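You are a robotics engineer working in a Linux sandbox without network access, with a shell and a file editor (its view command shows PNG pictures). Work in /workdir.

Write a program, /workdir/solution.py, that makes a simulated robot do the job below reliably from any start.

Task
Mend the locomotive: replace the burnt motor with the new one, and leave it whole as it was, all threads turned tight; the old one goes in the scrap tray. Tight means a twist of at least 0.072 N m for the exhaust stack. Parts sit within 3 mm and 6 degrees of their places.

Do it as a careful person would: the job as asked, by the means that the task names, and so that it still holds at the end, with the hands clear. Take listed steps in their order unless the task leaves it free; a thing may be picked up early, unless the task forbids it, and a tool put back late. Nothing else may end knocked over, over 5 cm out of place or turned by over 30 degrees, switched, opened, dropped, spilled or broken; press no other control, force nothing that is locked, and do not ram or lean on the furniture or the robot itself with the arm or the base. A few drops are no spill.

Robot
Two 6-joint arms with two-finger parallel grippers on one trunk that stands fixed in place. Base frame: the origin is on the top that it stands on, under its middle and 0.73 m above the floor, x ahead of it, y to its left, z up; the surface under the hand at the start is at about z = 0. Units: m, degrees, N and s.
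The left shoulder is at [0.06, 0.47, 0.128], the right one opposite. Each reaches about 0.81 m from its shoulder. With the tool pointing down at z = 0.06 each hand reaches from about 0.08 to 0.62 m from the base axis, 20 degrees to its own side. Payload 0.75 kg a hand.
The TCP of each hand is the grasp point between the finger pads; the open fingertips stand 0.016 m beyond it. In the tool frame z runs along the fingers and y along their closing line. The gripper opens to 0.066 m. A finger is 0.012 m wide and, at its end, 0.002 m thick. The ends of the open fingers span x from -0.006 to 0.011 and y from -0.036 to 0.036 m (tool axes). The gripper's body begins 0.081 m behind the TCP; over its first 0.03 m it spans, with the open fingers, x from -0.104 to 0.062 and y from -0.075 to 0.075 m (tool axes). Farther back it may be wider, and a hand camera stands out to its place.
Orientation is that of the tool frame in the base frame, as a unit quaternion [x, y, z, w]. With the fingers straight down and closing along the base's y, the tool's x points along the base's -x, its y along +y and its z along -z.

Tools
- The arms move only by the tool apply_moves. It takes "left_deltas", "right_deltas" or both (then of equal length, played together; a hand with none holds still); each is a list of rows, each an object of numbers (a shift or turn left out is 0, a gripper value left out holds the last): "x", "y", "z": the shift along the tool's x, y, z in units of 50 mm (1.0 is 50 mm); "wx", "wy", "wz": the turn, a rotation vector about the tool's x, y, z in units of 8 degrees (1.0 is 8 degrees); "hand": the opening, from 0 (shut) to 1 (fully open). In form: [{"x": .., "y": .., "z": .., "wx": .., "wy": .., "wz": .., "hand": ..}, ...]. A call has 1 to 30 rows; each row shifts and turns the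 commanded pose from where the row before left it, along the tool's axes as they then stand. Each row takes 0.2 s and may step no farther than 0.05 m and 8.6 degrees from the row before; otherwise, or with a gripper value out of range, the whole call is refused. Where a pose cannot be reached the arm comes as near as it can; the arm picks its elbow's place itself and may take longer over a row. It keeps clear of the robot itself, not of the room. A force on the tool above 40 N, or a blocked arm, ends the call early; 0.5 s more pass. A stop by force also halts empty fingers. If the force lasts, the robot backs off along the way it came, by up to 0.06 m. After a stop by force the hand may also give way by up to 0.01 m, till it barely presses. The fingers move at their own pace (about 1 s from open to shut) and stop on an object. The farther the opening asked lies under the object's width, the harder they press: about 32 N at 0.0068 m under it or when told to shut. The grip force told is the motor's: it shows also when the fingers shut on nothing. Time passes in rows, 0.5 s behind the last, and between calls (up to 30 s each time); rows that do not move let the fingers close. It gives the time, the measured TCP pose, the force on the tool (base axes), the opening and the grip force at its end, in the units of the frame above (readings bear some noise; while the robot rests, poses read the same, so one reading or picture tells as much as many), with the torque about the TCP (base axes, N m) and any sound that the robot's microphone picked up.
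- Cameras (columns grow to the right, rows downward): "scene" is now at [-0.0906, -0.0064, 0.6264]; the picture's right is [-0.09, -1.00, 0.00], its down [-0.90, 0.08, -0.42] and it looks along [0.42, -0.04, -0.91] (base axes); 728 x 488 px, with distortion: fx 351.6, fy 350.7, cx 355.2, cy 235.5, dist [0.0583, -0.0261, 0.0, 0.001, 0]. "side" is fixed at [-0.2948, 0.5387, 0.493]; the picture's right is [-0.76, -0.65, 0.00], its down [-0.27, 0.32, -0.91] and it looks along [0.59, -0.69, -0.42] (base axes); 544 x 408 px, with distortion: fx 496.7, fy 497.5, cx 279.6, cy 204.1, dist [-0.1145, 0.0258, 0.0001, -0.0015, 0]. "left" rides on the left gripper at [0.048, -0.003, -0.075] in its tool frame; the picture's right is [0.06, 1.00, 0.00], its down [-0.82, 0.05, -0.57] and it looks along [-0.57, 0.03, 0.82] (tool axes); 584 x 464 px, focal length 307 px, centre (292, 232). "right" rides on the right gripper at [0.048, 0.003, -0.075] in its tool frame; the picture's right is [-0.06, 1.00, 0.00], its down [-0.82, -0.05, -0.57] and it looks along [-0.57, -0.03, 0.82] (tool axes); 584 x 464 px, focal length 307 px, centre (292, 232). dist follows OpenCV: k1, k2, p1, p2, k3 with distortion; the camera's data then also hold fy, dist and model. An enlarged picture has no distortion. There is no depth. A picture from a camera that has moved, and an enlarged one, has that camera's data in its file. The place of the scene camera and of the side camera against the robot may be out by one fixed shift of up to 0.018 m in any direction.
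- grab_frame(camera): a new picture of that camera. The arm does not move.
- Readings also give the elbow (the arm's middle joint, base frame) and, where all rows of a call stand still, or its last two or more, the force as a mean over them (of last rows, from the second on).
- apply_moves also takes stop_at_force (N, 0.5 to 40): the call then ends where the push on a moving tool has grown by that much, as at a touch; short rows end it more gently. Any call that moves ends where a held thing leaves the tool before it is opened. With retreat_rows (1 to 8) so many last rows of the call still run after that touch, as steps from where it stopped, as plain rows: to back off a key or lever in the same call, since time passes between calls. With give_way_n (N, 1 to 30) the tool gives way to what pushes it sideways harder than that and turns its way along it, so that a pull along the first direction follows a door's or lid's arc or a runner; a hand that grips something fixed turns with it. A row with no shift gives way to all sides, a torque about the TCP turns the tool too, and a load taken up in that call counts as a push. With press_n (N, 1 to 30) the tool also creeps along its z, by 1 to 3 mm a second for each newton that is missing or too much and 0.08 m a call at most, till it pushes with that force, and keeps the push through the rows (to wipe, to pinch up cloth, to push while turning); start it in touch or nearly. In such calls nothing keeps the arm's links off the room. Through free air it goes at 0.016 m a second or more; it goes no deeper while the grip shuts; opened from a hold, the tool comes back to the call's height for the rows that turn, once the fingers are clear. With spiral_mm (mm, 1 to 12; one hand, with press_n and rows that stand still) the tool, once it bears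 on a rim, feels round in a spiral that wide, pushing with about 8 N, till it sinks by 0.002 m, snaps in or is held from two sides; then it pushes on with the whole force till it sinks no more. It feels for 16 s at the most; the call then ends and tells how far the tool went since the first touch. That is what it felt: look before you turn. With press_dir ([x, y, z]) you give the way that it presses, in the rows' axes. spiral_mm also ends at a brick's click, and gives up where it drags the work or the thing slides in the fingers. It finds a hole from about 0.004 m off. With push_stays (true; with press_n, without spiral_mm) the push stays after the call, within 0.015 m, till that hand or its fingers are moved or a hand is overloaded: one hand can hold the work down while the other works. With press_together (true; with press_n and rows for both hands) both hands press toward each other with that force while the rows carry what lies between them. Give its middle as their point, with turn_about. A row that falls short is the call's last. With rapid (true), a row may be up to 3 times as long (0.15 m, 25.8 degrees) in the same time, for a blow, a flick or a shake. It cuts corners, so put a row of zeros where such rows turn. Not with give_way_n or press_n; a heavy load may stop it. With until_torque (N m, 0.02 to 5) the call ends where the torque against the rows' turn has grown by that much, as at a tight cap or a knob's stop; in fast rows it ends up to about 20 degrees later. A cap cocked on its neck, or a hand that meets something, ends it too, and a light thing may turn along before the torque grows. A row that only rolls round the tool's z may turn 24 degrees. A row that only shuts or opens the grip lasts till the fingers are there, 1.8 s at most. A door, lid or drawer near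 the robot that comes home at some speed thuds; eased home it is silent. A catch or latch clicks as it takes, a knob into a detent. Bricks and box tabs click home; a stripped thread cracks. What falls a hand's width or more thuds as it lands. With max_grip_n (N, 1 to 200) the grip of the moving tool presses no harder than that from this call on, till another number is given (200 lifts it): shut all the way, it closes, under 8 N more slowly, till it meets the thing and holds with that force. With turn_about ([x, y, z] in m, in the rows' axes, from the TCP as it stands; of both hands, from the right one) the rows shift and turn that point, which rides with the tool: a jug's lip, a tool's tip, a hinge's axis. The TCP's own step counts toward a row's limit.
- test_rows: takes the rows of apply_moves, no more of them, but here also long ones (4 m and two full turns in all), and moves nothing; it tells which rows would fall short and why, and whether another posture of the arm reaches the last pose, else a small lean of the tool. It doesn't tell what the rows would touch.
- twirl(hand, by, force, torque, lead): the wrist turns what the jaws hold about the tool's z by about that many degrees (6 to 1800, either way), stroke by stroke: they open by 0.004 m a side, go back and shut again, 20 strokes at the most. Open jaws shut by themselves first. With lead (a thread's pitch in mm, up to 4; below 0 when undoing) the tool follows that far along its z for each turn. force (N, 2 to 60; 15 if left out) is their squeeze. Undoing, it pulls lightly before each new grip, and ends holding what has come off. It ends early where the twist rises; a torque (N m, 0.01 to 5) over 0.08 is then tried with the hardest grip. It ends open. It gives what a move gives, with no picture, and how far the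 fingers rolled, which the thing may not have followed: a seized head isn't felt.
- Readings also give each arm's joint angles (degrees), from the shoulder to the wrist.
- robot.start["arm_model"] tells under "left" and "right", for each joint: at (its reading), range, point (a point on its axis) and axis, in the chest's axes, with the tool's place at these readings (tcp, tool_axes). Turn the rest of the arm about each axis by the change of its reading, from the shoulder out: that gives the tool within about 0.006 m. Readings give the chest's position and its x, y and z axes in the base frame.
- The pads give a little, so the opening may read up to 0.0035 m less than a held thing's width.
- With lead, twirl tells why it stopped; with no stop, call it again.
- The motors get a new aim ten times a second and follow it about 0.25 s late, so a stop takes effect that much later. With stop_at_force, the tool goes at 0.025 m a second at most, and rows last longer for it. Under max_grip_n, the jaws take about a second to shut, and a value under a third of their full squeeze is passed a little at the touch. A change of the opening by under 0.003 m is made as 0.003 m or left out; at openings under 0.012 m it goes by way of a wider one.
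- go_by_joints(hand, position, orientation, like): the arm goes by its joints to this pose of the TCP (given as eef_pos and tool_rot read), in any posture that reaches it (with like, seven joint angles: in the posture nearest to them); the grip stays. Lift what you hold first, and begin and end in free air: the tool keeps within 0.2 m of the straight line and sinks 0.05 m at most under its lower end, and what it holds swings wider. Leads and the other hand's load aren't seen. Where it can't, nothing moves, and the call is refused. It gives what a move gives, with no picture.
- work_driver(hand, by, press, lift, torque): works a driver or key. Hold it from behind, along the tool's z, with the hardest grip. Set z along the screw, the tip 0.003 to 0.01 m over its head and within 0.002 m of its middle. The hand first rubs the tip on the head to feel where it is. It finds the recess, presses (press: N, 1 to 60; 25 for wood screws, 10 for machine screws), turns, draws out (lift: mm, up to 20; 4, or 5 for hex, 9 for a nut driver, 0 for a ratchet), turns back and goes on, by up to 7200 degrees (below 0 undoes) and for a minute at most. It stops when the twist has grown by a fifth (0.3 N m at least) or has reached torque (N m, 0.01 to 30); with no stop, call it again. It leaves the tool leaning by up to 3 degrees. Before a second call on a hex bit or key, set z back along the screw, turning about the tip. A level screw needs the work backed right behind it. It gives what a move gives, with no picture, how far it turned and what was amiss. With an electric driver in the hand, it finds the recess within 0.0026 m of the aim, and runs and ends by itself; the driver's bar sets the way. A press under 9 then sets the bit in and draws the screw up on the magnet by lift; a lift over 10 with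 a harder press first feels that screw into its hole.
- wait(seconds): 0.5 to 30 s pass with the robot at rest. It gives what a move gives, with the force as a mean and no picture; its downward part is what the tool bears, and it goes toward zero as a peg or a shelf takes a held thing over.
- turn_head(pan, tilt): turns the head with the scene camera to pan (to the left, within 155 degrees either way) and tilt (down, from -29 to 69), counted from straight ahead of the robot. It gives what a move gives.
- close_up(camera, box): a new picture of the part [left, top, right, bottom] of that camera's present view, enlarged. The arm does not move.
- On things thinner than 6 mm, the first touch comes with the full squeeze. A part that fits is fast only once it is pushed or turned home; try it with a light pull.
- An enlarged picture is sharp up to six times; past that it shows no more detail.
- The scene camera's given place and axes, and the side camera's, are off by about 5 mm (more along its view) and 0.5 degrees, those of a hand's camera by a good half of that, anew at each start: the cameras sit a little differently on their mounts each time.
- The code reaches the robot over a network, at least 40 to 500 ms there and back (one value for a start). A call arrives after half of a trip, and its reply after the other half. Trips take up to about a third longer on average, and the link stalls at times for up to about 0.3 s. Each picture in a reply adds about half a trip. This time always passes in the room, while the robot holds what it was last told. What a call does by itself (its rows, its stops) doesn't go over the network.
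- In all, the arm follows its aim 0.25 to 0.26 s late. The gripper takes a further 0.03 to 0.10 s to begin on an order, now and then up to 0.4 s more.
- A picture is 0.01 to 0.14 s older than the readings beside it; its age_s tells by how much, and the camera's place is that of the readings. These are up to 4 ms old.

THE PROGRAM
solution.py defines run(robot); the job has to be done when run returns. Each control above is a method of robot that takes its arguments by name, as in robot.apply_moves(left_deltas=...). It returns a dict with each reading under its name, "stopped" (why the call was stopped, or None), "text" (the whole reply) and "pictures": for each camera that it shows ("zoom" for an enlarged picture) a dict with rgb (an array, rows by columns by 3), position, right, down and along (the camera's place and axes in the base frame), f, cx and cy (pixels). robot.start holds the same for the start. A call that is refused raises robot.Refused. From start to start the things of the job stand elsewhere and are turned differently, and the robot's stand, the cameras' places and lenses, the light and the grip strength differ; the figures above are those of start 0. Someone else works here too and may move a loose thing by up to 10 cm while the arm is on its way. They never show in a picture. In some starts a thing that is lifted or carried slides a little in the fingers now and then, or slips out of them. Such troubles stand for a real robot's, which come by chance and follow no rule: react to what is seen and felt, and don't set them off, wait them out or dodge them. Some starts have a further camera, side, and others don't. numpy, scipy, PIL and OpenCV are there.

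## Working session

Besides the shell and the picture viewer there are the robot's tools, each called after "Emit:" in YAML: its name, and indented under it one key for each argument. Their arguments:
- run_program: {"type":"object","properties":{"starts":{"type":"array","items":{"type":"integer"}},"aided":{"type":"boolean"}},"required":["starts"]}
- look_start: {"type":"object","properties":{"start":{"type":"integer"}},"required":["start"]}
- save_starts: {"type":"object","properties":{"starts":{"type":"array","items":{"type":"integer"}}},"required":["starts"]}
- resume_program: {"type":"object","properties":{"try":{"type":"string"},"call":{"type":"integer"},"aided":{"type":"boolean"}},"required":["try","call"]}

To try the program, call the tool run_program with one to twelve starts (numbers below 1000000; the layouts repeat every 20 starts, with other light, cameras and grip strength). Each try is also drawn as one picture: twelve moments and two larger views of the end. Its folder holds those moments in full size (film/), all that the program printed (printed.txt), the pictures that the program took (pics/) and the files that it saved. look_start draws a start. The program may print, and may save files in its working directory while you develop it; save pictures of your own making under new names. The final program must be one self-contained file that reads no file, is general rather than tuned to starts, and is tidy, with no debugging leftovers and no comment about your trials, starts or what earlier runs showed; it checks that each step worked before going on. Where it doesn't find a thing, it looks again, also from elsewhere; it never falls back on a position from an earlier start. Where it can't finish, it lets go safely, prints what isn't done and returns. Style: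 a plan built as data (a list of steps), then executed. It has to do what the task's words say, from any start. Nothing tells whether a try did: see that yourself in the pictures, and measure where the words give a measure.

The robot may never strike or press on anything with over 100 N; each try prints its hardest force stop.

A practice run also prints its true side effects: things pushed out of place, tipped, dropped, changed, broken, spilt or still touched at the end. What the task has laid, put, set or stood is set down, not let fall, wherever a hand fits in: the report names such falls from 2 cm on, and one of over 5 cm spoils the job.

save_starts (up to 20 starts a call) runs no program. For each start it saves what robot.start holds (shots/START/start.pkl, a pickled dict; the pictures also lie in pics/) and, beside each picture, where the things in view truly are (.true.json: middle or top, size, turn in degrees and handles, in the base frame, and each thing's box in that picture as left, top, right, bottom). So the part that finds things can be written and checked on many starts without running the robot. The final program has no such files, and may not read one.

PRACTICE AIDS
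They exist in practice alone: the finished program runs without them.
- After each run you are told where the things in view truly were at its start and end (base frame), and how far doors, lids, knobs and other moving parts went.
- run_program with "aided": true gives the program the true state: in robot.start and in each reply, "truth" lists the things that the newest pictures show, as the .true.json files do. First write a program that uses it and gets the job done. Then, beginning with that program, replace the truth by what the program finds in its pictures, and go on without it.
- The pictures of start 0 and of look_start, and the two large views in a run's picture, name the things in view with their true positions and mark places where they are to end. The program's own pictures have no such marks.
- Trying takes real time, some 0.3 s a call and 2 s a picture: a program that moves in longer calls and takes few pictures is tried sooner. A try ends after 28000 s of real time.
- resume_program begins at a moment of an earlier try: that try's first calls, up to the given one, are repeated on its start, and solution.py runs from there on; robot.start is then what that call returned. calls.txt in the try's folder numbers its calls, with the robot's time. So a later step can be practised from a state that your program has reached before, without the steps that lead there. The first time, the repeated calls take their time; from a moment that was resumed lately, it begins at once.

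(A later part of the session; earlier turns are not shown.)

```bash
cd /workdir/runs; for k in 4 5 7 8; do echo "=========== $k"; grep -E "STEP|INJECT|PRINT|STOPPED|MOVED|choose|study|NOT well|spot " 035_start$k/log.txt | cut -c1-210 | head -70; done
```

```text
=========== 4
[0] === STEP 0 find the things sim 0.0 real 0 pics 0
[5] === STEP 1 put the new motor within reach sim 5.5 real 44 pics 3
[5]   choose new motor left w 28 pt [ 2. -0. 14.] tool down [0.01 0.   1.  ] part down [ 0.01 -0.   -1.  ] rest [-0. -0. -1.] usual
[5]   choose new motor left w 28 pt [ 2. -0. 14.] tool down [0.01 0.   1.  ] part down [ 0.01 -0.   -1.  ] rest [-0. -0. -1.] usual
[18]   choose new motor left w 28 pt [ 2. -0. 14.] tool down [ 0. -0.  1.] part down [ 0.  0. -1.] rest [-0. -0. -1.] usual
[27]   spot [125.  70.   0.   0.   0. -60.]
[38] === STEP 2 unscrew the exhaust stack sim 89.0 real 176 pics 12
[96]   spot [ 425. -155.    0.    0.    0.   30.]
[109] === STEP 3 lift off the bonnet sim 243.9 real 452 pics 22
[109]   choose engine bonnet right w 56 pt [ 3. -0. 32.] tool down [ 0. -0.  1.] part down [ 0.  0. -1.] rest [-0. -0. -1.] usual
[111]   choose engine bonnet right w 56 pt [ 3. -0. 32.] tool down [ 0.01 -0.01  1.  ] part down [ 0.01  0.01 -1.  ] rest [-0. -0. -1.] usual
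[118]   spot [ 140. -185.    0.    0.    0.  -30.]
[131] === STEP 4 lift out the battery pack sim 292.8 real 534 pics 25
[131]   choose battery pack right w 32 pt [ 2. -0. 10.] tool down [ 0. -0.  1.] part down [ 0.  0. -1.] rest [-0. -0. -1.] usual
[133]   choose battery pack right w 32 pt [ 2. -0. 10.] tool down [ 0.01 -0.    1.  ] part down [ 0.01  0.   -1.  ] rest [-0. -0. -1.] usual
[140]   spot [ 410. -230.    0.    0.    0.  -60.]
[142] INJECTED battery pack [ 351.1 -162.   111.3    0.4    0.4  -52.8] w 0.0
[142] PRINT Trying to lift out the battery pack: the right hand was stopped: the held thing left the tool.
[155]   H01 study battery pack lead [ 351.1 -161.9    0. ] score 0.00 mid [ 321. -148.   24.] down [-0.07 -0.93 -0.37] T[455 -11  16]y-132t90 25s
[169]   H02 study battery pack lead [459.  -10.1   0. ] score 0.91 mid [460. -19.  15.] down [-0.01 -1.   -0.01] T[455 -11  16]y-132t90 55s
[169]   choose battery pack left w 52 pt [ 0. 10.  6.] tool down [0.61 0.01 0.79] part down [-0.01 -1.   -0.01] rest [-0. -0. -1.] 
[177]   H03 study battery pack lead [465.9 -24.7  15.1] score 0.95 mid [446. -15.  19.] down [-0. -1. -0.] T[455 -11  16]y-132t90 62s
[177]   choose battery pack left w 52 pt [ 0.  0. 10.] tool down [-0.5  -0.    0.87] part down [-0. -1. -0.] rest [-0.  0. -1.] 
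[190]    NOT well held [-6.5 -3.1  7.5 59.8  0.1 90.1]
[190]   spot [380.  55.   0.   0.   0.   0.]
[214]   H04 study battery pack lead [380.  55.   0.] score 0.98 mid [384.  58.  10.] down [ 0.  0. -1.] T[394  61   8]y1t0 53s
[214]   choose battery pack left w 32 pt [ 2. -0. 10.] tool down [ 0. -0.  1.] part down [ 0.  0. -1.] rest [-0. -0. -1.] usual
[221]   spot [365. 100.   0.   0.   0.   0.]
[234] === STEP 5 pull off the motor clip sim 719.7 real 1647 pics 48
[234]   choose motor clip right w 45 pt [ 2. -0. 20.] tool down [0.01 0.   1.  ] part down [ 0.01 -0.   -1.  ] rest [-0. -0. -1.] usual
[238]   choose motor clip right w 45 pt [ 2. -0. 20.] tool down [ 0.01 -0.    1.  ] part down [ 0.01  0.   -1.  ] rest [-0. -0. -1.] usual
[248]   spot [ 410. -245.    0.    0.    0.  -30.]
[262] === STEP 6 put the burnt motor in the scrap tray sim 782.2 real 1777 pics 52
[262]   choose burnt motor right w 28 pt [ 2. -0. 14.] tool down [ 0. -0.  1.] part down [ 0.  0. -1.] rest [-0. -0. -1.] usual
[264]   choose burnt motor right w 28 pt [ 2. -0. 14.] tool down [0.01 0.   1.  ] part down [ 0.01 -0.   -1.  ] rest [-0. -0. -1.] usual
[274] INJECTED burnt motor [ 262.7 -110.    62.9   -0.7    0.   -44.1] w 0.0
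[274] PRINT Trying to put the burnt motor in the scrap tray: the right hand was stopped: the held thing left the tool.
[287]   H05 study burnt motor lead [ 262.6 -110.3   37.6] score 0.77 mid [ 257. -104.   50.] down [-0.01 -0.03 -1.  ] T[254 -97  49]y-43t0 50s
[301]   H06 study burnt motor lead [ 282.8 -114.5   38.6] score 0.72 mid [ 258. -103.   50.] down [0.   0.01 1.  ] T[254 -97  49]y-43t0 47s
[301]   choose burnt motor right w 28 pt [ 2. -0. 14.] tool down [-0.01  0.03  1.  ] part down [-0.01 -0.03 -1.  ] rest [-0. -0. -1.] usual
[308]   spot [  50. -260.    0.    0.    0.  -30.]
[321]   choose burnt motor right w 28 pt [ 2. -0. 14.] tool down [-0.04 -0.01  1.  ] part down [-0.04  0.01 -1.  ] rest [-0. -0. -1.] usual
[323]   choose burnt motor right w 28 pt [-13.   0.  11.] tool down [ 0.07 -0.    1.  ] part down [ 0. -0. -1.] rest [-0. -0. -1.] 
[333]    NOT well held [  -5.6   -0.2   -2.     0.    -4.2 -179.5]
[333]   spot [  50. -260.    0.    0.    0.  -30.]
[344]   choose burnt motor right w 28 pt [ 2. -0. 14.] tool down [-0.04 -0.02  1.  ] part down [-0.04  0.02 -1.  ] rest [-0. -0. -1.] usual
[347]   choose burnt motor right w 28 pt [-13.   0.  11.] tool down [ 0.07 -0.01  1.  ] part down [ 0.   -0.01 -1.  ] rest [-0. -0. -1.] 
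[357]    NOT well held [  -6.3   -0.2   -0.4   -0.    -3.9 -179.6]
[357]   spot [  50. -260.    0.    0.    0.  -30.]
[368]   choose burnt motor right w 28 pt [ 2. -0. 14.] tool down [-0.03 -0.03  1.  ] part down [-0.03  0.03 -1.  ] rest [-0. -0. -1.] usual
[371]   choose burnt motor right w 28 pt [-13.   0.  11.] tool down [ 0.06 -0.01  1.  ] part down [ 0.   -0.01 -1.  ] rest [-0. -0. -1.] 
[381]    NOT well held [  -6.5   -0.1   -1.8    0.    -3.9 -179.9]
[381]   spot [  50. -260.    0.    0.    0.  -30.]
[392]   choose burnt motor right w 28 pt [ 2. -0. 14.] tool down [-0.03 -0.03  1.  ] part down [-0.03  0.03 -1.  ] rest [-0. -0. -1.] usual
[395]   choose burnt motor right w 28 pt [-13.   0.  11.] tool down [ 0.07 -0.01  1.  ] part down [ 0.   -0.01 -1.  ] rest [-0. -0. -1.] 
[405]    NOT well held [  -6.2   -0.1   -0.2   -0.    -3.7 -179.9]
[405]   spot [  50. -260.    0.    0.    0.  -30.]
[416]   choose burnt motor right w 28 pt [ 2. -0. 14.] tool down [-0.02 -0.04  1.  ] part down [-0.02  0.04 -1.  ] rest [-0. -0. -1.] usual
[419]   choose burnt motor right w 28 pt [-13.   0.  11.] tool down [ 0.06 -0.    1.  ] part down [ 0. -0. -1.] rest [-0. -0. -1.] 
[431]    NOT well held [ -7.1   0.1  -1.4  -0.1  -4.2 180. ]
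[431]   spot [  50. -260.    0.    0.    0.  -30.]
[443]   choose burnt motor right w 28 pt [ 2. -0. 14.] tool down [-0.03 -0.03  1.  ] part down [-0.03  0.03 -1.  ] rest [-0. -0. -1.] usual
[446]   choose burnt motor right w 28 pt [-13.   0.  11.] tool down [ 0.07 -0.    1.  ] part down [ 0. -0. -1.] rest [-0. -0. -1.] 
[456]    NOT well held [ -5.8  -0.   -2.3   0.   -3.8 179.8]
[456]   spot [  50. -260.    0.    0.    0.  -30.]
[468] PRINT Trying to put the burnt motor in the scrap tray: the burnt motor does not come to sit well in the hand.
[474]   choose burnt motor right w 28 pt [ 2. -0. 14.] tool down [-0.03 -0.03  1.  ] part down [-0.03  0.03 -1.  ] rest [-0. -0. -1.] usual
[476]   choose burnt motor right w 28 pt [-13.   0.  11.] tool down [ 0.07 -0.01  1.  ] part down [ 0.   -0.01 -1.  ] rest [-0. -0. -1.] 
[484]    NOT well held [ -5.5   0.   -1.9  -0.1  -4.1 179.9]
[484]   spot [  50. -260.    0.    0.    0.  -30.]
=========== 5
[0] === STEP 0 find the things sim 0.0 real 0 pics 0
[5] === STEP 1 put the new motor within reach sim 4.6 real 21 pics 3
[5]   choose new motor left w 28 pt [ 2. -0. 14.] tool down [ 0. -0.  1.] part down [ 0.  0. -1.] rest [-0. -0. -1.] usual
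[5]   choose new motor left w 28 pt [ 2. -0. 14.] tool down [ 0. -0.  1.] part down [ 0.  0. -1.] rest [-0. -0. -1.] usual
[18]   choose new motor left w 28 pt [ 2. -0. 14.] tool down [ 0. -0.  1.] part down [ 0.  0. -1.] rest [-0. -0. -1.] usual
[33]   spot [305. -65.   0.   0.   0.  90.]
[42] === STEP 2 unscrew the exhaust stack sim 83.4 real 158 pics 12
[43] MOVED locomotive leaflet [0.456, -0.075, 0.133] -79.0 -> [0.457, -0.067, 0.133] -81.0 0
[107]   spot [  65. -200.    0.    0.    0.   60.]
[109] INJECTED exhaust stack [  64.1 -201.8   34.4   -0.2    0.5   60.3] w 0.0
[109] PRINT Trying to unscrew the exhaust stack: the right hand was stopped: the held thing left the tool.
[122]   H01 study exhaust stack lead [  64.2 -201.9    0. ] score 0.81 mid [  89. -188.    6.] down [ 1.   -0.05  0.05] T[  88 -188   10]y-64t90 42s
[122]   choose exhaust stack right w 19 pt [ 0.  0. 13.] tool down [0.02 0.05 1.  ] part down [ 1.   -0.05  0.05] rest [ 1. -0. -0.] 
[131]    NOT well held [  12.6   -0.1   11.8 -180.   -88.   180. ]
[131]   spot [  35. -200.    0.    0.    0.  150.]
[151]   H02 study exhaust stack lead [  50.6 -209.     9.7] score 0.76 mid [  35. -204.    9.] down [ 1.   -0.09  0.01] T[  33 -204   10]y60t90 45s
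[165]   H03 study exhaust stack lead [  38.5 -214.5    0. ] score 0.76 mid [  35. -204.   10.] down [0.76 0.65 0.01] T[  33 -204   10]y60t90 47s
[165]   choose exhaust stack right w 19 pt [ 0.  0. 13.] tool down [-0.51 -0.09  0.86] part down [ 1.   -0.09  0.01] rest [-0. -0. -1.] 
[177]    NOT well held [  -1.9   -0.2    7.7    0.1  -59.4 -180. ]
[177]   spot [  35. -200.    0.    0.    0.   30.]
[191]   choose exhaust stack right w 19 pt [ 5. -0.  9.] tool down [-0.03 -0.03  1.  ] part down [-0.03  0.03 -1.  ] rest [-0. -0. -1.] usual
[194]   choose exhaust stack right w 19 pt [ 5. -0.  9.] tool down [-0. -0.  1.] part down [-0.  0. -1.] rest [-0. -0. -1.] usual
[207]   spot [  35. -200.    0.    0.    0.   30.]
[218] === STEP 3 lift off the bonnet sim 587.9 real 1246 pics 42
[218]   choose engine bonnet right w 56 pt [ 3. -0. 32.] tool down [ 0. -0.  1.] part down [ 0.  0. -1.] rest [-0. -0. -1.] usual
[220]   choose engine bonnet right w 56 pt [ 3. -0. 32.] tool down [ 0. -0.  1.] part down [ 0.  0. -1.] rest [-0. -0. -1.] usual
[229]   spot [ 290. -200.    0.    0.    0.  -90.]
[241] === STEP 4 lift out the battery pack sim 636.4 real 1359 pics 45
[241]   choose battery pack right w 32 pt [ 2. -0. 10.] tool down [ 0. -0.  1.] part down [ 0.  0. -1.] rest [-0. -0. -1.] usual
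[243]   choose battery pack right w 32 pt [ 2. -0. 10.] tool down [-0. -0.  1.] part down [-0.  0. -1.] rest [-0. -0. -1.] usual
[252]   spot [  35. -125.    0.    0.    0.  120.]
[265] === STEP 5 pull off the motor clip sim 688.9 real 1474 pics 48
[265]   choose motor clip right w 45 pt [ 2. -0. 20.] tool down [-0. -0.  1.] part down [-0.  0. -1.] rest [-0. -0. -1.] usual
[268]   choose motor clip right w 45 pt [ 2. -0. 20.] tool down [ 0. -0.  1.] part down [ 0.  0. -1.] rest [-0. -0. -1.] usual
[276]   spot [ 350. -350.    0.    0.    0.  -60.]
[278] INJECTED motor clip [ 269.3 -177.9  107.9    0.1    0.   -71.9] w 0.0
[278] PRINT Trying to pull off the motor clip: the right hand was stopped: the held thing left the tool.
[291]   H04 study motor clip lead [ 269.3 -178.4   54.5] score 0.00 mid [ 310. -164.   93.] down [ 0.34  0.79 -0.51] T[280 -56  26]y-132t54 35s
[305]   H05 study motor clip lead [284.4 -50.5   0. ] score 0.70 mid [281. -55.  27.] down [-0.61 -0.53 -0.59] T[280 -56  26]y-132t54 60s
[311]   H06 study motor clip lead [ 384.9 -164.7    0. ] score 0.48 mid [ 392. -180.   20.] down [ 0.06 -0.99  0.13] T[280 -56  26]y-132t54 61s
[317]   H07 study motor clip lead [370.5 -66.9   0. ] score 0.53 mid [367. -72.  36.] down [ 0.24 -0.91  0.34] T[280 -56  26]y-132t54 56s
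[317] PRINT Trying to pull off the motor clip: neither hand can get at the motor clip.
[329]   H08 study motor clip lead [284.4 -66.7  18. ] score 0.68 mid [281. -55.  27.] down [-0.61 -0.54 -0.58] T[280 -56  26]y-132t54 55s
[343]   H09 study motor clip lead [285.5 -47.3   0. ] score 0.68 mid [281. -55.  27.] down [-0.61 -0.54 -0.59] T[280 -56  26]y-132t54 55s
[350]   H10 study motor clip lead [284.4 -69.7   0. ] score 0.67 mid [281. -55.  27.] down [-0.61 -0.53 -0.59] T[280 -56  26]y-132t54 52s
[356]   H11 study motor clip lead [371.2 -67.3   0. ] score 0.55 mid [366. -69.  33.] down [-0.17  0.94  0.29] T[280 -56  26]y-132t54 51s
[356] PRINT Trying to pull off the motor clip: neither hand can get at the motor clip.
[368]   H12 study motor clip lead [283.9 -66.7  17.8] score 0.69 mid [281. -55.  27.] down [ 0.61  0.54 -0.58] T[280 -56  26]y-132t54 51s
[382]   H13 study motor clip lead [285.3 -44.6   0. ] score 0.69 mid [281. -55.  27.] down [-0.61 -0.54 -0.59] T[280 -56  26]y-132t54 53s
[389]   H14 study motor clip lead [284.3 -67.4   0. ] score 0.66 mid [282. -55.  27.] down [ 0.61  0.54 -0.59] T[280 -56  26]y-132t54 56s
[395]   H15 study motor clip lead [371.  -67.4   0. ] score 0.54 mid [374. -91.  50.] down [-0.54  0.83  0.12] T[280 -56  26]y-132t54 57s
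[395] PRINT Trying to pull off the motor clip: neither hand can get at the motor clip.
[407]   H16 study motor clip lead [283.8 -66.9  17.9] score 0.68 mid [281. -55.  27.] down [ 0.61  0.54 -0.59] T[280 -56  26]y-132t54 55s
[421]   H17 study motor clip lead [285.5 -47.2   0. ] score 0.67 mid [281. -55.  27.] down [-0.61 -0.54 -0.58] T[280 -56  26]y-132t54 53s
[428]   H18 study motor clip lead [284.4 -67.1   0. ] score 0.66 mid [282. -55.  27.] down [-0.61 -0.54 -0.59] T[280 -56  26]y-132t54 55s
[434]   H19 study motor clip lead [371.2 -67.2   0. ] score 0.52 mid [372. -72.  38.] down [-0.2   0.97  0.11] T[280 -56  26]y-132t54 53s
[434] PRINT Trying to pull off the motor clip: neither hand can get at the motor clip.
[446]   H20 study motor clip lead [283.9 -66.9  17.8] score 0.70 mid [281. -55.  27.] down [-0.61 -0.54 -0.58] T[280 -56  26]y-132t54 60s
[453] PRINT Trying to pull off the motor clip: the right hand cannot get there directly.
[465]   H21 study motor clip lead [283.9 -66.9  17.8] score 0.69 mid [281. -55.  27.] down [-0.61 -0.54 -0.59] T[280 -56  26]y-132t54 56s
[479]   H22 study motor clip lead [285.3 -44.6   0. ] score 0.69 mid [281. -55.  27.] down [-0.61 -0.54 -0.59] T[280 -56  26]y-132t54 65s
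[486]   H23 study motor clip lead [284.3 -67.3   0. ] score 0.66 mid [282. -55.  27.] down [ 0.61  0.53 -0.59] T[280 -56  26]y-132t54 62s
[492]   H24 study motor clip lead [371.  -67.4   0. ] score 0.43 mid [375. -77.  19.] down [-0.03  0.99  0.12] T[280 -56  26]y-132t54 38s
[492] PRINT Trying to pull off the motor clip: neither hand can get at the motor clip.
[504]   H25 study motor clip lead [283.6 -66.6  17.9] score 0.70 mid [281. -55.  27.] down [-0.61 -0.54 -0.58] T[280 -56  26]y-132t54 59s
[518]   H26 study motor clip lead [285.4 -47.3   0. ] score 0.70 mid [281. -55.  27.] down [-0.61 -0.54 -0.59] T[280 -56  26]y-132t54 58s
[525]   H27 study motor clip lead [284.3 -67.1   0. ] score 0.69 mid [281. -55.  27.] down [ 0.61  0.53 -0.59] T[280 -56  26]y-132t54 61s
[531]   H28 study motor clip lead [371.  -67.3   0. ] score 0.00 mid [371. -71.  25.] down [-0.07  0.93  0.37] T[280 -56  26]y-132t54 60s
[531] PRINT Trying to pull off the motor clip: neither hand can get at the motor clip.
[531] PRINT GAVE UP at pull off the motor clip
=========== 7
[0] === STEP 0 find the things sim 0.0 real 0 pics 0
[5] === STEP 1 put the new motor within reach sim 5.2 real 33 pics 3
[5]   choose new motor left w 28 pt [ 2. -0. 14.] tool down [-0.  0.  1.] part down [-0. -0. -1.] rest [-0. -0. -1.] usual
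[5]   choose new motor left w 28 pt [ 2. -0. 14.] tool down [-0.  0.  1.] part down [-0. -0. -1.] rest [-0. -0. -1.] usual
[18]   choose new motor left w 28 pt [ 2. -0. 14.] tool down [0.01 0.   1.  ] part down [ 0.01 -0.   -1.  ] rest [-0. -0. -1.] usual
[27]   spot [125.  70.   0.   0.   0. -60.]
[37] === STEP 2 unscrew the exhaust stack sim 96.3 real 179 pics 12
[107]   spot [ 125. -215.    0.    0.    0.   60.]
[120] === STEP 3 lift off the bonnet sim 282.0 real 514 pics 23
[120]   choose engine bonnet right w 56 pt [ 3. -0. 32.] tool down [-0. -0.  1.] part down [-0.  0. -1.] rest [-0. -0. -1.] usual
[123]   choose engine bonnet right w 56 pt [ 3. -0. 32.] tool down [ 0.   -0.01  1.  ] part down [ 0.    0.01 -1.  ] rest [-0. -0. -1.] usual
[134]   spot [ 290. -185.    0.    0.    0. -120.]
[147] === STEP 4 lift out the battery pack sim 343.0 real 602 pics 26
[147]   choose battery pack right w 32 pt [ 2. -0. 10.] tool down [ 0. -0.  1.] part down [ 0.  0. -1.] rest [-0. -0. -1.] usual
[149]   choose battery pack right w 32 pt [ 2. -0. 10.] tool down [ 0. -0.  1.] part down [ 0.  0. -1.] rest [-0. -0. -1.] usual
[159]   spot [  65. -155.    0.    0.    0. -120.]
[171] === STEP 5 pull off the motor clip sim 398.6 real 702 pics 29
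[171]   choose motor clip right w 45 pt [ 2. -0. 20.] tool down [-0.   -0.01  1.  ] part down [-0.    0.01 -1.  ] rest [-0. -0. -1.] usual
[173]   choose motor clip right w 45 pt [ 2. -0. 20.] tool down [ 0. -0.  1.] part down [ 0.  0. -1.] rest [-0. -0. -1.] usual
[181]   spot [  35. -245.    0.    0.    0. -120.]
[191] === STEP 6 put the burnt motor in the scrap tray sim 450.4 real 814 pics 33
[191]   choose burnt motor right w 28 pt [ 2. -0. 14.] tool down [ 0. -0.  1.] part down [ 0.  0. -1.] rest [-0. -0. -1.] usual
[193]   choose burnt motor right w 28 pt [ 2. -0. 14.] tool down [0. 0. 1.] part down [ 0. -0. -1.] rest [-0. -0. -1.] usual
[203] INJECTED burnt motor [ 257.2 -182.7  106.9   -0.3   -0.  -108.5] w 0.0
[203] PRINT Trying to put the burnt motor in the scrap tray: the right hand was stopped: the held thing left the tool.
[216]   H01 study burnt motor lead [ 257.  -182.8    0. ] score 0.97 mid [ 263. -140.   14.] down [-0.01 -0.99 -0.13] T[ 272 -139   14]y-123t98 46s
[216]   choose burnt motor right w 40 pt [  0. -13.  11.] tool down [-0.19 -0.01  0.98] part down [-0.01  0.99  0.13] rest [-0.  0.  1.] 
[224]    NOT well held [  14.9   -3.2   28.3 -111.2    0.1   89.7]
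[224]   spot [ 395. -335.    0.    0.    0. -150.]
[247]   H02 study burnt motor lead [ 388.7 -338.7   22. ] score 0.75 mid [ 393. -328.   10.] down [-0.    0.02 -1.  ] T[ 403 -327   11]y-151t180 47s
[261]   H03 study burnt motor lead [ 398.9 -340.6    0. ] score 0.75 mid [ 392. -328.   10.] down [-0.01 -0.03  1.  ] T[ 403 -327   11]y-151t180 46s
[261]   choose burnt motor right w 28 pt [ 2. -0. 14.] tool down [-0.01 -0.03  1.  ] part down [-0.01  0.03 -1.  ] rest [-0. -0. -1.] usual
[270]   spot [ 395. -335.    0.    0.    0. -150.]
[283]   choose burnt motor right w 28 pt [ 2. -0. 14.] tool down [-0.03 -0.    1.  ] part down [-0.03  0.   -1.  ] rest [-0. -0. -1.] usual
[285]   choose burnt motor right w 28 pt [ 2. -0. 14.] tool down [-0.   -0.01  1.  ] part down [-0.    0.01 -1.  ] rest [-0. -0. -1.] usual
[307] === STEP 7 fit the new motor sim 874.6 real 1830 pics 58
[307]   choose new motor right w 28 pt [ 2. -0. 14.] tool down [0.02 0.01 1.  ] part down [ 0.02 -0.01 -1.  ] rest [-0. -0. -1.] usual
[309]   choose new motor right w 28 pt [ 2. -0. 14.] tool down [ 0.01 -0.    1.  ] part down [ 0.01  0.   -1.  ] rest [-0. -0. -1.] usual
[349] === STEP 8 press the motor clip home sim 961.8 real 1976 pics 64
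[349]   choose motor clip right w 45 pt [ 2. -0. 20.] tool down [-0.01  0.01  1.  ] part down [-0.01 -0.01 -1.  ] rest [-0. -0. -1.] usual
[351]   choose motor clip right w 45 pt [ 2. -0. 20.] tool down [ 0. -0.  1.] part down [ 0.  0. -1.] rest [-0. -0. -1.] usual
[362] INJECTED motor clip [  99.9 -152.4  108.     1.4   -2.6 -119.8] w 0.0
[362] PRINT Trying to press the motor clip home: the right hand was stopped: the held thing left the tool.
[375]   H04 study motor clip lead [ 100.  -151.4    0. ] score 0.00 mid [ 144. -183.   41.] down [-0.76 -0.03  0.65] T[ 172 -192   15]y-23t180 34s
[389]   H05 study motor clip lead [  60.8 -153.9   17.1] score 0.00 mid [  83. -145.   54.] down [-0.97 -0.23  0.1 ] T[ 172 -192   15]y-23t180 34s
[396]   H06 study motor clip lead [ 153.2 -192.3    0. ] score 0.79 mid [ 163. -192.   14.] down [0.02 0.02 1.  ] T[ 172 -192   15]y-23t180 51s
[396]   choose motor clip right w 20 pt [  0. -20.   8.] tool down [-0.02  0.02  1.  ] part down [0.02 0.02 1.  ] rest [-0. -0.  1.] 
[404]    NOT well held [-17.2  -3.2  41.2 177.1  -0.   90.2]
[404]   spot [  20. -245.    0.    0.    0.  -30.]
[423]   H07 study motor clip lead [  20.  -245.    30.5] score 0.75 mid [  23. -248.   15.] down [-0.03 -0.    1.  ] T[  32 -249   15]y-29t180 53s
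[437]   H08 study motor clip lead [  26.4 -252.7    0. ] score 0.74 mid [  23. -248.   15.] down [-0.02 -0.    1.  ] T[  32 -249   15]y-29t180 50s
[437]   choose motor clip right w 45 pt [ 0.  0. 18.] tool down [ 0.81 -0.    0.58] part down [-0.03 -0.    1.  ] rest [-0.75 -0.   -0.66] 
[450]    NOT well held [  14.1   -0.3   22.4 -179.3   55.9   -0.3]
[450]   spot [ 425. -440.    0.    0.    0.  120.]
[468]   H09 study motor clip lead [ 419.3 -430.     7.6] score 0.79 mid [ 409. -413.   14.] down [-0.   -0.01 -1.  ] T[ 421 -412   15]y120t0 54s
[468]   choose motor clip right w 45 pt [ 2. -0. 20.] tool down [-0.    0.01  1.  ] part down [-0.   -0.01 -1.  ] rest [-0. -0. -1.] usual
[477]   spot [ 410. -410.    0.    0.    0.  120.]
[493]   choose motor clip right w 45 pt [ 2. -0. 20.] tool down [-0.02  0.02  1.  ] part down [-0.02 -0.02 -1.  ] rest [-0. -0. -1.] usual
[495]   choose motor clip right w 45 pt [ 2. -0. 20.] tool down [-0.    0.01  1.  ] part down [-0.   -0.01 -1.  ] rest [-0. -0. -1.] usual
[550] === STEP 9 fit the battery pack sim 1731.3 real 3354 pics 106
[550]   choose battery pack right w 32 pt [ 2. -0. 10.] tool down [-0.02  0.02  1.  ] part down [-0.02 -0.02 -1.  ] rest [-0. -0. -1.] usual
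[552]   choose battery pack right w 32 pt [ 2. -0. 10.] tool down [ 0. -0.  1.] part down [ 0.  0. -1.] rest [-0. -0. -1.] usual
[583] === STEP 10 fit the bonnet sim 1798.5 real 3457 pics 112
[583]   choose engine bonnet right w 56 pt [ 3. -0. 32.] tool down [-0.02 -0.01  1.  ] part down [-0.02  0.01 -1.  ] rest [-0. -0. -1.] usual
[585]   choose engine bonnet right w 56 pt [ 3. -0. 32.] tool down [0. 0. 1.] part down [ 0. -0. -1.] rest [-0. -0. -1.] usual
[626] === STEP 11 screw the exhaust stack on tight sim 1882.1 real 3571 pics 119
[626]   choose exhaust stack right w 19 pt [ 5. -0.  9.] tool down [ 0.04 -0.01  1.  ] part down [ 0.04  0.01 -1.  ] rest [-0. -0. -1.] usual
[633]   choose exhaust stack right w 19 pt [ 5. -0.  9.] tool down [-0. -0.  1.] part down [-0.  0. -1.] rest [-0. -0. -1.] usual
[635] PRINT Trying to screw the exhaust stack on tight: the exhaust stack is not where it was.
[643]   choose exhaust stack right w 19 pt [ 5. -0.  9.] tool down [-0. -0.  1.] part down [-0.  0. -1.] rest [-0. -0. -1.] usual
=========== 8
[0] === STEP 0 find the things sim 0.0 real 0 pics 0
[5] === STEP 1 put the new motor within reach sim 7.5 real 32 pics 3
[5]   choose new motor left w 28 pt [ 2. -0. 14.] tool down [0. 0. 1.] part down [ 0. -0. -1.] rest [-0. -0. -1.] usual
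[5]   choose new motor left w 28 pt [ 2. -0. 14.] tool down [0. 0. 1.] part down [ 0. -0. -1.] rest [-0. -0. -1.] usual
[18]   choose new motor left w 28 pt [ 2. -0. 14.] tool down [ 0.01 -0.    1.  ] part down [ 0.01  0.   -1.  ] rest [-0. -0. -1.] usual
[25]   spot [ 80. 115.   0.   0.   0. -60.]
[37] === STEP 2 unscrew the exhaust stack sim 94.2 real 179 pics 12
[98]   spot [ 230. -155.    0.    0.    0.   30.]
[113] === STEP 3 lift off the bonnet sim 264.8 real 480 pics 22
[113]   choose engine bonnet right w 56 pt [ 3. -0. 32.] tool down [ 0. -0.  1.] part down [ 0.  0. -1.] rest [-0. -0. -1.] usual
[115]   choose engine bonnet right w 56 pt [ 3. -0. 32.] tool down [ 0.01 -0.    1.  ] part down [ 0.01  0.   -1.  ] rest [-0. -0. -1.] usual
[123]   spot [  95. -140.    0.    0.    0.    0.]
[136] === STEP 4 lift out the battery pack sim 314.5 real 557 pics 25
[136]   choose battery pack right w 32 pt [ 2. -0. 10.] tool down [ 0. -0.  1.] part down [ 0.  0. -1.] rest [-0. -0. -1.] usual
[138]   choose battery pack right w 32 pt [ 2. -0. 10.] tool down [0. 0. 1.] part down [ 0. -0. -1.] rest [-0. -0. -1.] usual
[146]   spot [ 305. -140.    0.    0.    0.  -30.]
[160] === STEP 5 pull off the motor clip sim 368.4 real 651 pics 28
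[160]   choose motor clip right w 45 pt [ 2. -0. 20.] tool down [ 0. -0.  1.] part down [ 0.  0. -1.] rest [-0. -0. -1.] usual
[162]   choose motor clip right w 45 pt [ 2. -0. 20.] tool down [0. 0. 1.] part down [ 0. -0. -1.] rest [-0. -0. -1.] usual
[172]   spot [  95. -260.    0.    0.    0.    0.]
[182] === STEP 6 put the burnt motor in the scrap tray sim 420.0 real 751 pics 32
[182]   choose burnt motor right w 28 pt [ 2. -0. 14.] tool down [0. 0. 1.] part down [ 0. -0. -1.] rest [-0. -0. -1.] usual
[184]   choose burnt motor right w 28 pt [ 2. -0. 14.] tool down [0. 0. 1.] part down [ 0. -0. -1.] rest [-0. -0. -1.] usual
[192] STOPPED apply_moves stopped in row 6 (right hand): the held thing left the tool; the commanded pose is now the measured one
[192] PRINT Trying to put the burnt motor in the scrap tray: the right hand was stopped: stopped in row 6 (right hand): the held thing left the tool; the commanded pose is now the measured one.
[205]   H01 study burnt motor lead [219.8 -10.7  37.8] score 0.76 mid [214.  -9.  50.] down [-0.  0. -1.] T[224 -12  49]y-11t0 49s
[219]   H02 study burnt motor lead [243.2  -9.4  38.6] score 0.77 mid [214.  -9.  50.] down [-0.  0.  1.] T[224 -12  49]y-11t0 49s
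[219]   choose burnt motor right w 28 pt [ 2. -0. 14.] tool down [-0.  0.  1.] part down [-0. -0. -1.] rest [-0. -0. -1.] usual
[226]   spot [ 335. -440.    0.    0.    0.  -30.]
[238]   choose burnt motor right w 28 pt [ 2. -0. 14.] tool down [0.04 0.02 1.  ] part down [ 0.04 -0.02 -1.  ] rest [-0. -0. -1.] usual
[240]   choose burnt motor right w 28 pt [ 2. -0. 14.] tool down [ 0. -0.  1.] part down [ 0.  0. -1.] rest [-0. -0. -1.] usual
[260] PRINT Trying to put the burnt motor in the scrap tray: the burnt motor does not lie in the tray.
[265]   choose burnt motor right w 28 pt [ 2. -0. 14.] tool down [-0.   -0.01  1.  ] part down [-0.    0.01 -1.  ] rest [-0. -0. -1.] usual
[267]   choose burnt motor right w 28 pt [ 2. -0. 14.] tool down [ 0. -0.  1.] part down [ 0.  0. -1.] rest [-0. -0. -1.] usual
[287] PRINT Trying to put the burnt motor in the scrap tray: the burnt motor does not lie in the tray.
[292]   choose burnt motor right w 28 pt [ 2. -0. 14.] tool down [ 0. -0.  1.] part down [ 0.  0. -1.] rest [-0. -0. -1.] usual
[294]   choose burnt motor right w 28 pt [ 2. -0. 14.] tool down [ 0.   -0.01  1.  ] part down [ 0.    0.01 -1.  ] rest [-0. -0. -1.] usual
[312] PRINT Trying to put the burnt motor in the scrap tray: the burnt motor does not lie in the tray.
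[317]   choose burnt motor right w 28 pt [ 2. -0. 14.] tool down [ 0. -0.  1.] part down [ 0.  0. -1.] rest [-0. -0. -1.] usual
[319]   choose burnt motor right w 28 pt [ 2. -0. 14.] tool down [ 0. -0.  1.] part down [ 0.  0. -1.] rest [-0. -0. -1.] usual
[339] MOVED scrap tray [0.215, -0.334, 0.013] -83.0 -> [0.221, -0.332, 0.013] -83.0 0
[342] PRINT Trying to put the burnt motor in the scrap tray: the burnt motor does not lie in the tray.
[347]   choose burnt motor right w 28 pt [ 2. -0. 14.] tool down [ 0. -0.  1.] part down [ 0.  0. -1.] rest [-0. -0. -1.] usual
[349]   choose burnt motor right w 28 pt [ 2. -0. 14.] tool down [ 0. -0.  1.] part down [ 0.  0. -1.] rest [-0. -0. -1.] usual
[368] PRINT Trying to put the burnt motor in the scrap tray: the burnt motor does not lie in the tray.
[373]   choose burnt motor right w 28 pt [ 2. -0. 14.] tool down [ 0. -0.  1.] part down [ 0.  0. -1.] rest [-0. -0. -1.] usual
[375]   choose burnt motor right w 28 pt [ 2. -0. 14.] tool down [ 0. -0.  1.] part down [ 0.  0. -1.] rest [-0. -0. -1.] usual
[394] PRINT Trying to put the burnt motor in the scrap tray: the burnt motor does not lie in the tray.
[399]   choose burnt motor right w 28 pt [ 2. -0. 14.] tool down [ 0. -0.  1.] part down [ 0.  0. -1.] rest [-0. -0. -1.] usual
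[401]   choose burnt motor right w 28 pt [ 2. -0. 14.] tool down [ 0. -0.  1.] part down [ 0.  0. -1.] rest [-0. -0. -1.] usual
[422] PRINT Trying to put the burnt motor in the scrap tray: the burnt motor does not lie in the tray.
[422] PRINT GAVE UP at put the burnt motor in the scrap tray
```

```bash
cd /workdir/runs; echo ---4; awk -F'[][]' '$2>=308 && $2<=345' 035_start4/log.txt | cut -c1-200; echo ---8;  awk -F'[][]' '$2>=238 && $2<=265' 035_start8/log.txt | cut -c1-200; echo ---7; awk -F'[][]' '($2>=104 && $2<=120) || ($2>=626 && $2<=646)' 035_start7/log.txt | cut -c1-200; grep -h "exhaust\|stack" 035_start7/log.txt | grep -o "T\[[^]]*\]y[-0-9]*t[0-9]*" | uniq | tail
```

```text
---4
[308]    L051 l motor s=0.84 c=0.97 v=4.4 d=[-1.   0.  -1.2 -0.1  1.1  0.1] T[ 252 -101   66]y-43t2
[308]    L052 l motor s=0.83 c=0.97 v=4.4 d=[-1.   0.  -1.2 -0.1  1.2  0.1] T[ 252 -101   66]y-43t2
[308]   park right
[308]   spot [  50. -260.    0.    0.    0.  -30.]
[318]    lower None 34.7/2 33.1/3 31.6/3 29.3/3 27.8/6 27.0/11 26.7/16
[318]   release right
[321]   choose burnt motor right w 28 pt [ 2. -0. 14.] tool down [-0.04 -0.01  1.  ] part down [-0.04  0.01 -1.  ] rest [-0. -0. -1.] usual
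[321]   find right burnt motor
[323]    L053 l motor s=0.81 c=0.84 v=5.0 d=[-0.2 -0.2  0.4  0.2  0.3  0.2] T[  53 -261   11]y-29t0
[323]   choose burnt motor right w 28 pt [-13.   0.  11.] tool down [ 0.07 -0.    1.  ] part down [ 0. -0. -1.] rest [-0. -0. -1.] 
[323]   reach_for right burnt motor
[326]    L054 l motor s=0.78 c=0.84 v=4.6 d=[-0.7  0.2  0.   0.  -0.3 -0. ] T[  53 -261   11]y-29t0
[329]    settle 2 [-0.6  0.7  0.9 -0.4 -0.3 -0.5]
[330]    shut 0.0269 21.1
[331]   lift right
[333]    L055 l motor s=0.74 c=0.82 v=4.4 d=[ 0.  -0.2 -0.4  0.1 -0.2 -0.5] T[  58 -264   41]y-29t1
[333]    L056 l motor s=0.75 c=0.82 v=4.4 d=[ 0.  -0.2 -0.4  0.1 -0.2 -0.5] T[  58 -264   41]y-29t1
[333]    NOT well held [  -5.6   -0.2   -2.     0.    -4.2 -179.5]
[333]   park right
[333]   spot [  50. -260.    0.    0.    0.  -30.]
[341]    lower None 29.5/2 27.3/2 24.8/1 23.9/2 23.5/6 22.6/12
[341]   release right
[344]   choose burnt motor right w 28 pt [ 2. -0. 14.] tool down [-0.04 -0.02  1.  ] part down [-0.04  0.02 -1.  ] rest [-0. -0. -1.] usual
[344]   find right burnt motor
---8
[238]   choose burnt motor right w 28 pt [ 2. -0. 14.] tool down [0.04 0.02 1.  ] part down [ 0.04 -0.02 -1.  ] rest [-0. -0. -1.] usual
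[238]   find right burnt motor
[240]    L047 l motor s=0.84 c=0.97 v=4.8 d=[-0.1 -0.2 -0.5 -0.1  0.  -0.1] T[ 331 -441   11]y-31t0
[240]   choose burnt motor right w 28 pt [ 2. -0. 14.] tool down [ 0. -0.  1.] part down [ 0.  0. -1.] rest [-0. -0. -1.] usual
[240]   reach_for right burnt motor
[242]    L048 l motor s=0.83 c=0.95 v=4.8 d=[-0.1 -0.   0.5  0.   0.   0. ] T[ 331 -441   11]y-31t0
[245]    settle 2 [-0.9  0.5  0.3  0.7 -0.6  0.4]
[246]    shut 0.027 20.4
[247]   lift right
[249]    L049 l motor s=0.75 c=0.92 v=4.3 d=[ 0.3  0.1 -0.3 -0.3  0.  -0.1] T[ 329 -438   42]y-31t1
[249]    L050 l motor s=0.75 c=0.92 v=4.3 d=[ 0.3  0.1 -0.3 -0.3 -0.  -0.1] T[ 329 -438   42]y-31t1
[251]    L051 l tray s=0.53 c=0.63 v=4.1 d=[-15.8  -5.9 -14.9   0.9  -0.3   1. ] T[ 212 -336   13]y-83t0
[255]    lower None 29.1/15 29.2/17
[255]   release right
[258]   find right burnt motor
[260]    L052 l motor s=0.85 c=0.97 v=4.9 d=[ 0.  -1.   0.2 -0.4 -0.  -0.1] T[ 216 -334   15]y-83t0
[260] PRINT Trying to put the burnt motor in the scrap tray: the burnt motor does not lie in the tray.
[260]   recover right
[263]   find right locomotive
[265]    L053 l locomot s=0.83 c=0.84 v=8.5 d=[-0.   0.4  0.2  0.   0.3 -0.1] T[210 -10  56]y-11t0
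[265]   choose burnt motor right w 28 pt [ 2. -0. 14.] tool down [-0.   -0.01  1.  ] part down [-0.    0.01 -1.  ] rest [-0. -0. -1.] usual
[265]   find right burnt motor
---7
[105]    L024 l locomot s=1.00 c=0.91 v=0.7 d=[-1.4 -1.3 -0.1 -0.7  0.1  0.4] T[221 -57  56]y-119t0
[105]    over_seat 16.7 [ -0.1  -0.   16.7  -0.3  -1.  159.3]
[105]   lift right
[107]    L025 l stack s=0.87 c=0.93 v=3.1 d=[ 0.2  0.2 -2.2  0.4  0.1 -0. ] T[ 188 -116  143]y173t1
[107]    L026 l stack s=0.85 c=0.94 v=3.0 d=[ 0.1  0.1 -2.7  0.3 -0.2  0. ] T[ 188 -116  143]y173t1
[107]   park right
[107]   spot [ 125. -215.    0.    0.    0.   60.]
[117]    lower None 31.5/3 30.1/4 27.4/2 24.9/1 24.7/4 23.0/8 23.0/10 22.5/16
[117]   release right
[120] === STEP 3 lift off the bonnet sim 282.0 real 514 pics 23
[120]   choose engine bonnet right w 56 pt [ 3. -0. 32.] tool down [-0. -0.  1.] part down [-0.  0. -1.] rest [-0. -0. -1.] usual
[120]   find right locomotive
[626]    L123 l locomot s=0.96 c=0.86 v=1.8 d=[-0.2  0.8 -0.1  0.   0.1 -0.1] T[221 -57  56]y-119t0
[626]    L124 l bonnet s=1.00 c=0.79 v=1.9 d=[-0.1  0.3 -0.2 -0.   0.3 -0. ] T[208 -80  65]y-119t0
[626] === STEP 11 screw the exhaust stack on tight sim 1882.1 real 3571 pics 119
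[626]   choose exhaust stack right w 19 pt [ 5. -0.  9.] tool down [ 0.04 -0.01  1.  ] part down [ 0.04  0.01 -1.  ] rest [-0. -0. -1.] usual
[626]   find right exhaust stack
[629]    L125 l stack s=0.36 c=0.83 v=3.4 BAD d=[-17.3 -25.4   2.3  -0.   -0.   -0.4] T[ 156 -249   10]y-113t90
[630]    L126 s stack s=0.61 c=0.80 v=3.4 d=[ 139.7 -243.4    1.    -0.    -0.1 -136.6] T[ 156 -249   10]y-113t90
[632]    L127 l stack s=0.36 c=0.80 v=3.3 BAD d=[ 0.5 -0.2  0.9  0.2  0.1  0.1] T[ 156 -249   10]y-113t90
[633]    L128 s stack s=0.61 c=0.93 v=3.2 d=[ 141.9 -246.8    0.8   -0.1    0.1  133.6] T[ 156 -249   10]y-113t90
[633]   choose exhaust stack right w 19 pt [ 5. -0.  9.] tool down [-0. -0.  1.] part down [-0.  0. -1.] rest [-0. -0. -1.] usual
[633]   reach_for right exhaust stack
[635]    L129 l stack s=0.21 c=0.88 v=3.4 BAD d=[-1.8  2.   0.2 -0.  -0.1 -0.1] T[ 156 -249   10]y-113t90
[635] PRINT Trying to screw the exhaust stack on tight: the exhaust stack is not where it was.
[635]   recover right
[638]   find right locomotive
[641]    L130 l locomot s=0.93 c=0.83 v=3.5 d=[-0.1 -0.3  0.3 -0.3  0.2  0.1] T[221 -57  56]y-119t0
[641]   confirm right engine bonnet
[643]    L131 l locomot s=0.95 c=0.87 v=2.2 d=[ 0.3  0.1 -0.3 -0.1  0.1 -0. ] T[221 -57  56]y-119t0
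[643]    L132 l bonnet s=1.00 c=0.85 v=1.8 d=[-0.1  0.4 -0.2 -0.1  0.2 -0. ] T[208 -80  65]y-119t0
[643]   choose exhaust stack right w 19 pt [ 5. -0.  9.] tool down [-0. -0.  1.] part down [-0.  0. -1.] rest [-0. -0. -1.] usual
[643]   find right exhaust stack
[646]    L133 l stack s=0.33 c=0.86 v=3.3 BAD d=[ 0.6 -1.1 -0.8  0.3  0.4  0.5] T[ 156 -249   10]y-113t90
T[ 188 -116  143]y173t1
T[ 156 -249   10]y-113t90
```

```bash
cd /workdir/runs; for k in 0 1 2 3 6 9 10 11; do echo "=========== $k"; grep -E "INJECT|PRINT|STOPPED|MOVED|END" 035_start$k/log.txt | cut -c1-190 | head -40; done; ls 035_start6 | grep -v pkl
```

```text
=========== 0
[227] INJECTED new motor [145.  -97.9  67.1   1.1   0.1 164.1] w 0.0
[227] PRINT Trying to fit the new motor: the right hand was stopped: the held thing left the tool.
[334] INJECTED motor clip [ 324.2 -298.6  112.2    0.2   -0.   -64.4] w 0.0
[334] PRINT Trying to press the motor clip home: the right hand was stopped: the held thing left the tool.
[393] MOVED locomotive leaflet [0.469, -0.07, 0.133] -86.0 -> [0.443, 0.033, 0.133] -86.0 0
[572] STOPPED apply_moves stopped in row 11 (right hand): the torque grew by the amount asked; the commanded pose is now the measured one
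[578] PRINT DONE
[578] END sim 1534.6 real 3000 pics 103
=========== 1
[169] INJECTED motor clip [168.6 -77.6  46.7  -0.   -0.3 -84.4] w 0.0439
[169] PRINT Trying to pull off the motor clip: the right hand was stopped: the held thing left the tool.
[224] INJECTED new motor [303.6   5.4 117.1  -0.5  -1.2 -88.3] w 0.0
[224] PRINT Trying to fit the new motor: the right hand was stopped: the held thing left the tool.
[388] PRINT Trying to fit the bonnet: the locomotive was not found.
[510] STOPPED apply_moves stopped in row 8 (right hand): the torque grew by the amount asked; the commanded pose is now the measured one
[517] PRINT DONE
[517] END sim 1098.8 real 2282 pics 93
=========== 2
[247] INJECTED motor clip [ 287.7 -372.6   33.8    0.8    1.1  -61.1] w 0.0
[247] PRINT Trying to press the motor clip home: the right hand was stopped: the held thing left the tool.
[383] INJECTED engine bonnet [  73.2 -153.7  101.4   -0.2   -0.1  -66.1] w 0.0
[383] PRINT Trying to fit the bonnet: the right hand was stopped: the held thing left the tool.
[527] STOPPED apply_moves stopped in row 11 (right hand): the torque grew by the amount asked; the commanded pose is now the measured one
[537] PRINT DONE
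[537] END sim 1202.2 real 2495 pics 91
=========== 3
[128] INJECTED engine bonnet [ 248.8  -76.9   98.7    0.    -1.3 -117.8] w 0.0
[128] PRINT Trying to lift off the bonnet: the right hand was stopped: the held thing left the tool.
[223] MOVED scrap tray [0.362, -0.283, 0.013] -84.0 -> [0.363, -0.287, 0.013] -84.0 0
[224] INJECTED burnt motor [ 369.3 -255.5   67.9   -0.9    0.9  -90.2] w 0.0
[224] PRINT Trying to put the burnt motor in the scrap tray: the right hand was stopped: the held thing left the tool.
[558] STOPPED apply_moves stopped in row 12 (right hand): the torque grew by the amount asked; the commanded pose is now the measured one
[565] PRINT DONE
[565] END sim 1332.2 real 2707 pics 98
=========== 6
[183] INJECTED burnt motor [240.  -85.7  87.7  -0.8  -0.6 -76.2] w 0.0
[183] PRINT Trying to put the burnt motor in the scrap tray: the right hand was stopped: the held thing left the tool.
[347] PRINT Trying to press the motor clip home: the motor clip does not go into its seat.
[411] PRINT Trying to press the motor clip home: the motor clip does not go into its seat.
[472] PRINT Trying to press the motor clip home: the motor clip does not go into its seat.
[541] INJECTED battery pack [ 152.8 -101.9   84.5    0.5   -1.1  -84.9] w 0.0
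[541] PRINT Trying to fit the battery pack: the right hand was stopped: the held thing left the tool.
[576] PRINT Trying to fit the battery pack: the motor clip does not sit right.
[619] MOVED diesel locomotive [0.223, -0.054, 0.056] -75.0 -> [0.221, -0.059, 0.057] -75.0 2
[621] MOVED diesel locomotive [0.221, -0.059, 0.057] -75.0 -> [0.223, -0.056, 0.056] -75.0 0
[621] PRINT Trying to fit the battery pack: the motor clip does not come off.
[761] STOPPED apply_moves stopped in row 11 (right hand): the torque grew by the amount asked; the commanded pose is now the measured one
[767] PRINT DONE
[767] END sim 1803.4 real 3555 pics 141
=========== 9
[186] INJECTED burnt motor [ 282.2 -287.9  109.     0.3    0.8 -110.3] w 0.0
[186] PRINT Trying to put the burnt motor in the scrap tray: the right hand was stopped: the held thing left the tool.
[311] INJECTED new motor [380.8   6.4  71.4   1.6  -0.6 -29.7] w 0.0
[311] PRINT Trying to fit the new motor: the right hand was stopped: the held thing left the tool.
[532] PRINT Trying to screw the exhaust stack on tight: the exhaust stack does not show at its place.
[743] STOPPED apply_moves stopped in row 9 (right hand): the torque grew by the amount asked; the commanded pose is now the measured one
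[751] PRINT DONE
[751] END sim 2041.3 real 3795 pics 130
=========== 10
[179] INJECTED motor clip [ 200.5 -192.   112.5    0.1    0.7 -122.2] w 0.0
[179] PRINT Trying to pull off the motor clip: the right hand was stopped: the held thing left the tool.
[328] INJECTED motor clip [ 169.5 -237.3  108.8    1.4   -0.7 -174.5] w 0.0
[328] PRINT Trying to press the motor clip home: the right hand was stopped: the held thing left the tool.
[591] STOPPED apply_moves stopped in row 10 (right hand): the torque grew by the amount asked; the commanded pose is now the measured one
[601] PRINT DONE
[601] END sim 1689.2 real 3548 pics 118
=========== 11
[162] INJECTED battery pack [150.7 -83.5  84.3   0.5   0.6 -92.2] w 0.0
[162] PRINT Trying to lift out the battery pack: the right hand was stopped: the held thing left the tool.
[208] INJECTED motor clip [ 270.6  -75.2  110.2   -0.7    0.2 -101.6] w 0.0
[208] PRINT Trying to pull off the motor clip: the right hand was stopped: the held thing left the tool.
[521] STOPPED apply_moves stopped in row 12 (right hand): the torque grew by the amount asked; the commanded pose is now the measured one
[530] PRINT DONE
[530] END sim 1287.4 real 2703 pics 91
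calls.txt
film
film.png
log.txt
pics
printed.txt
solution.py
trace.txt
```

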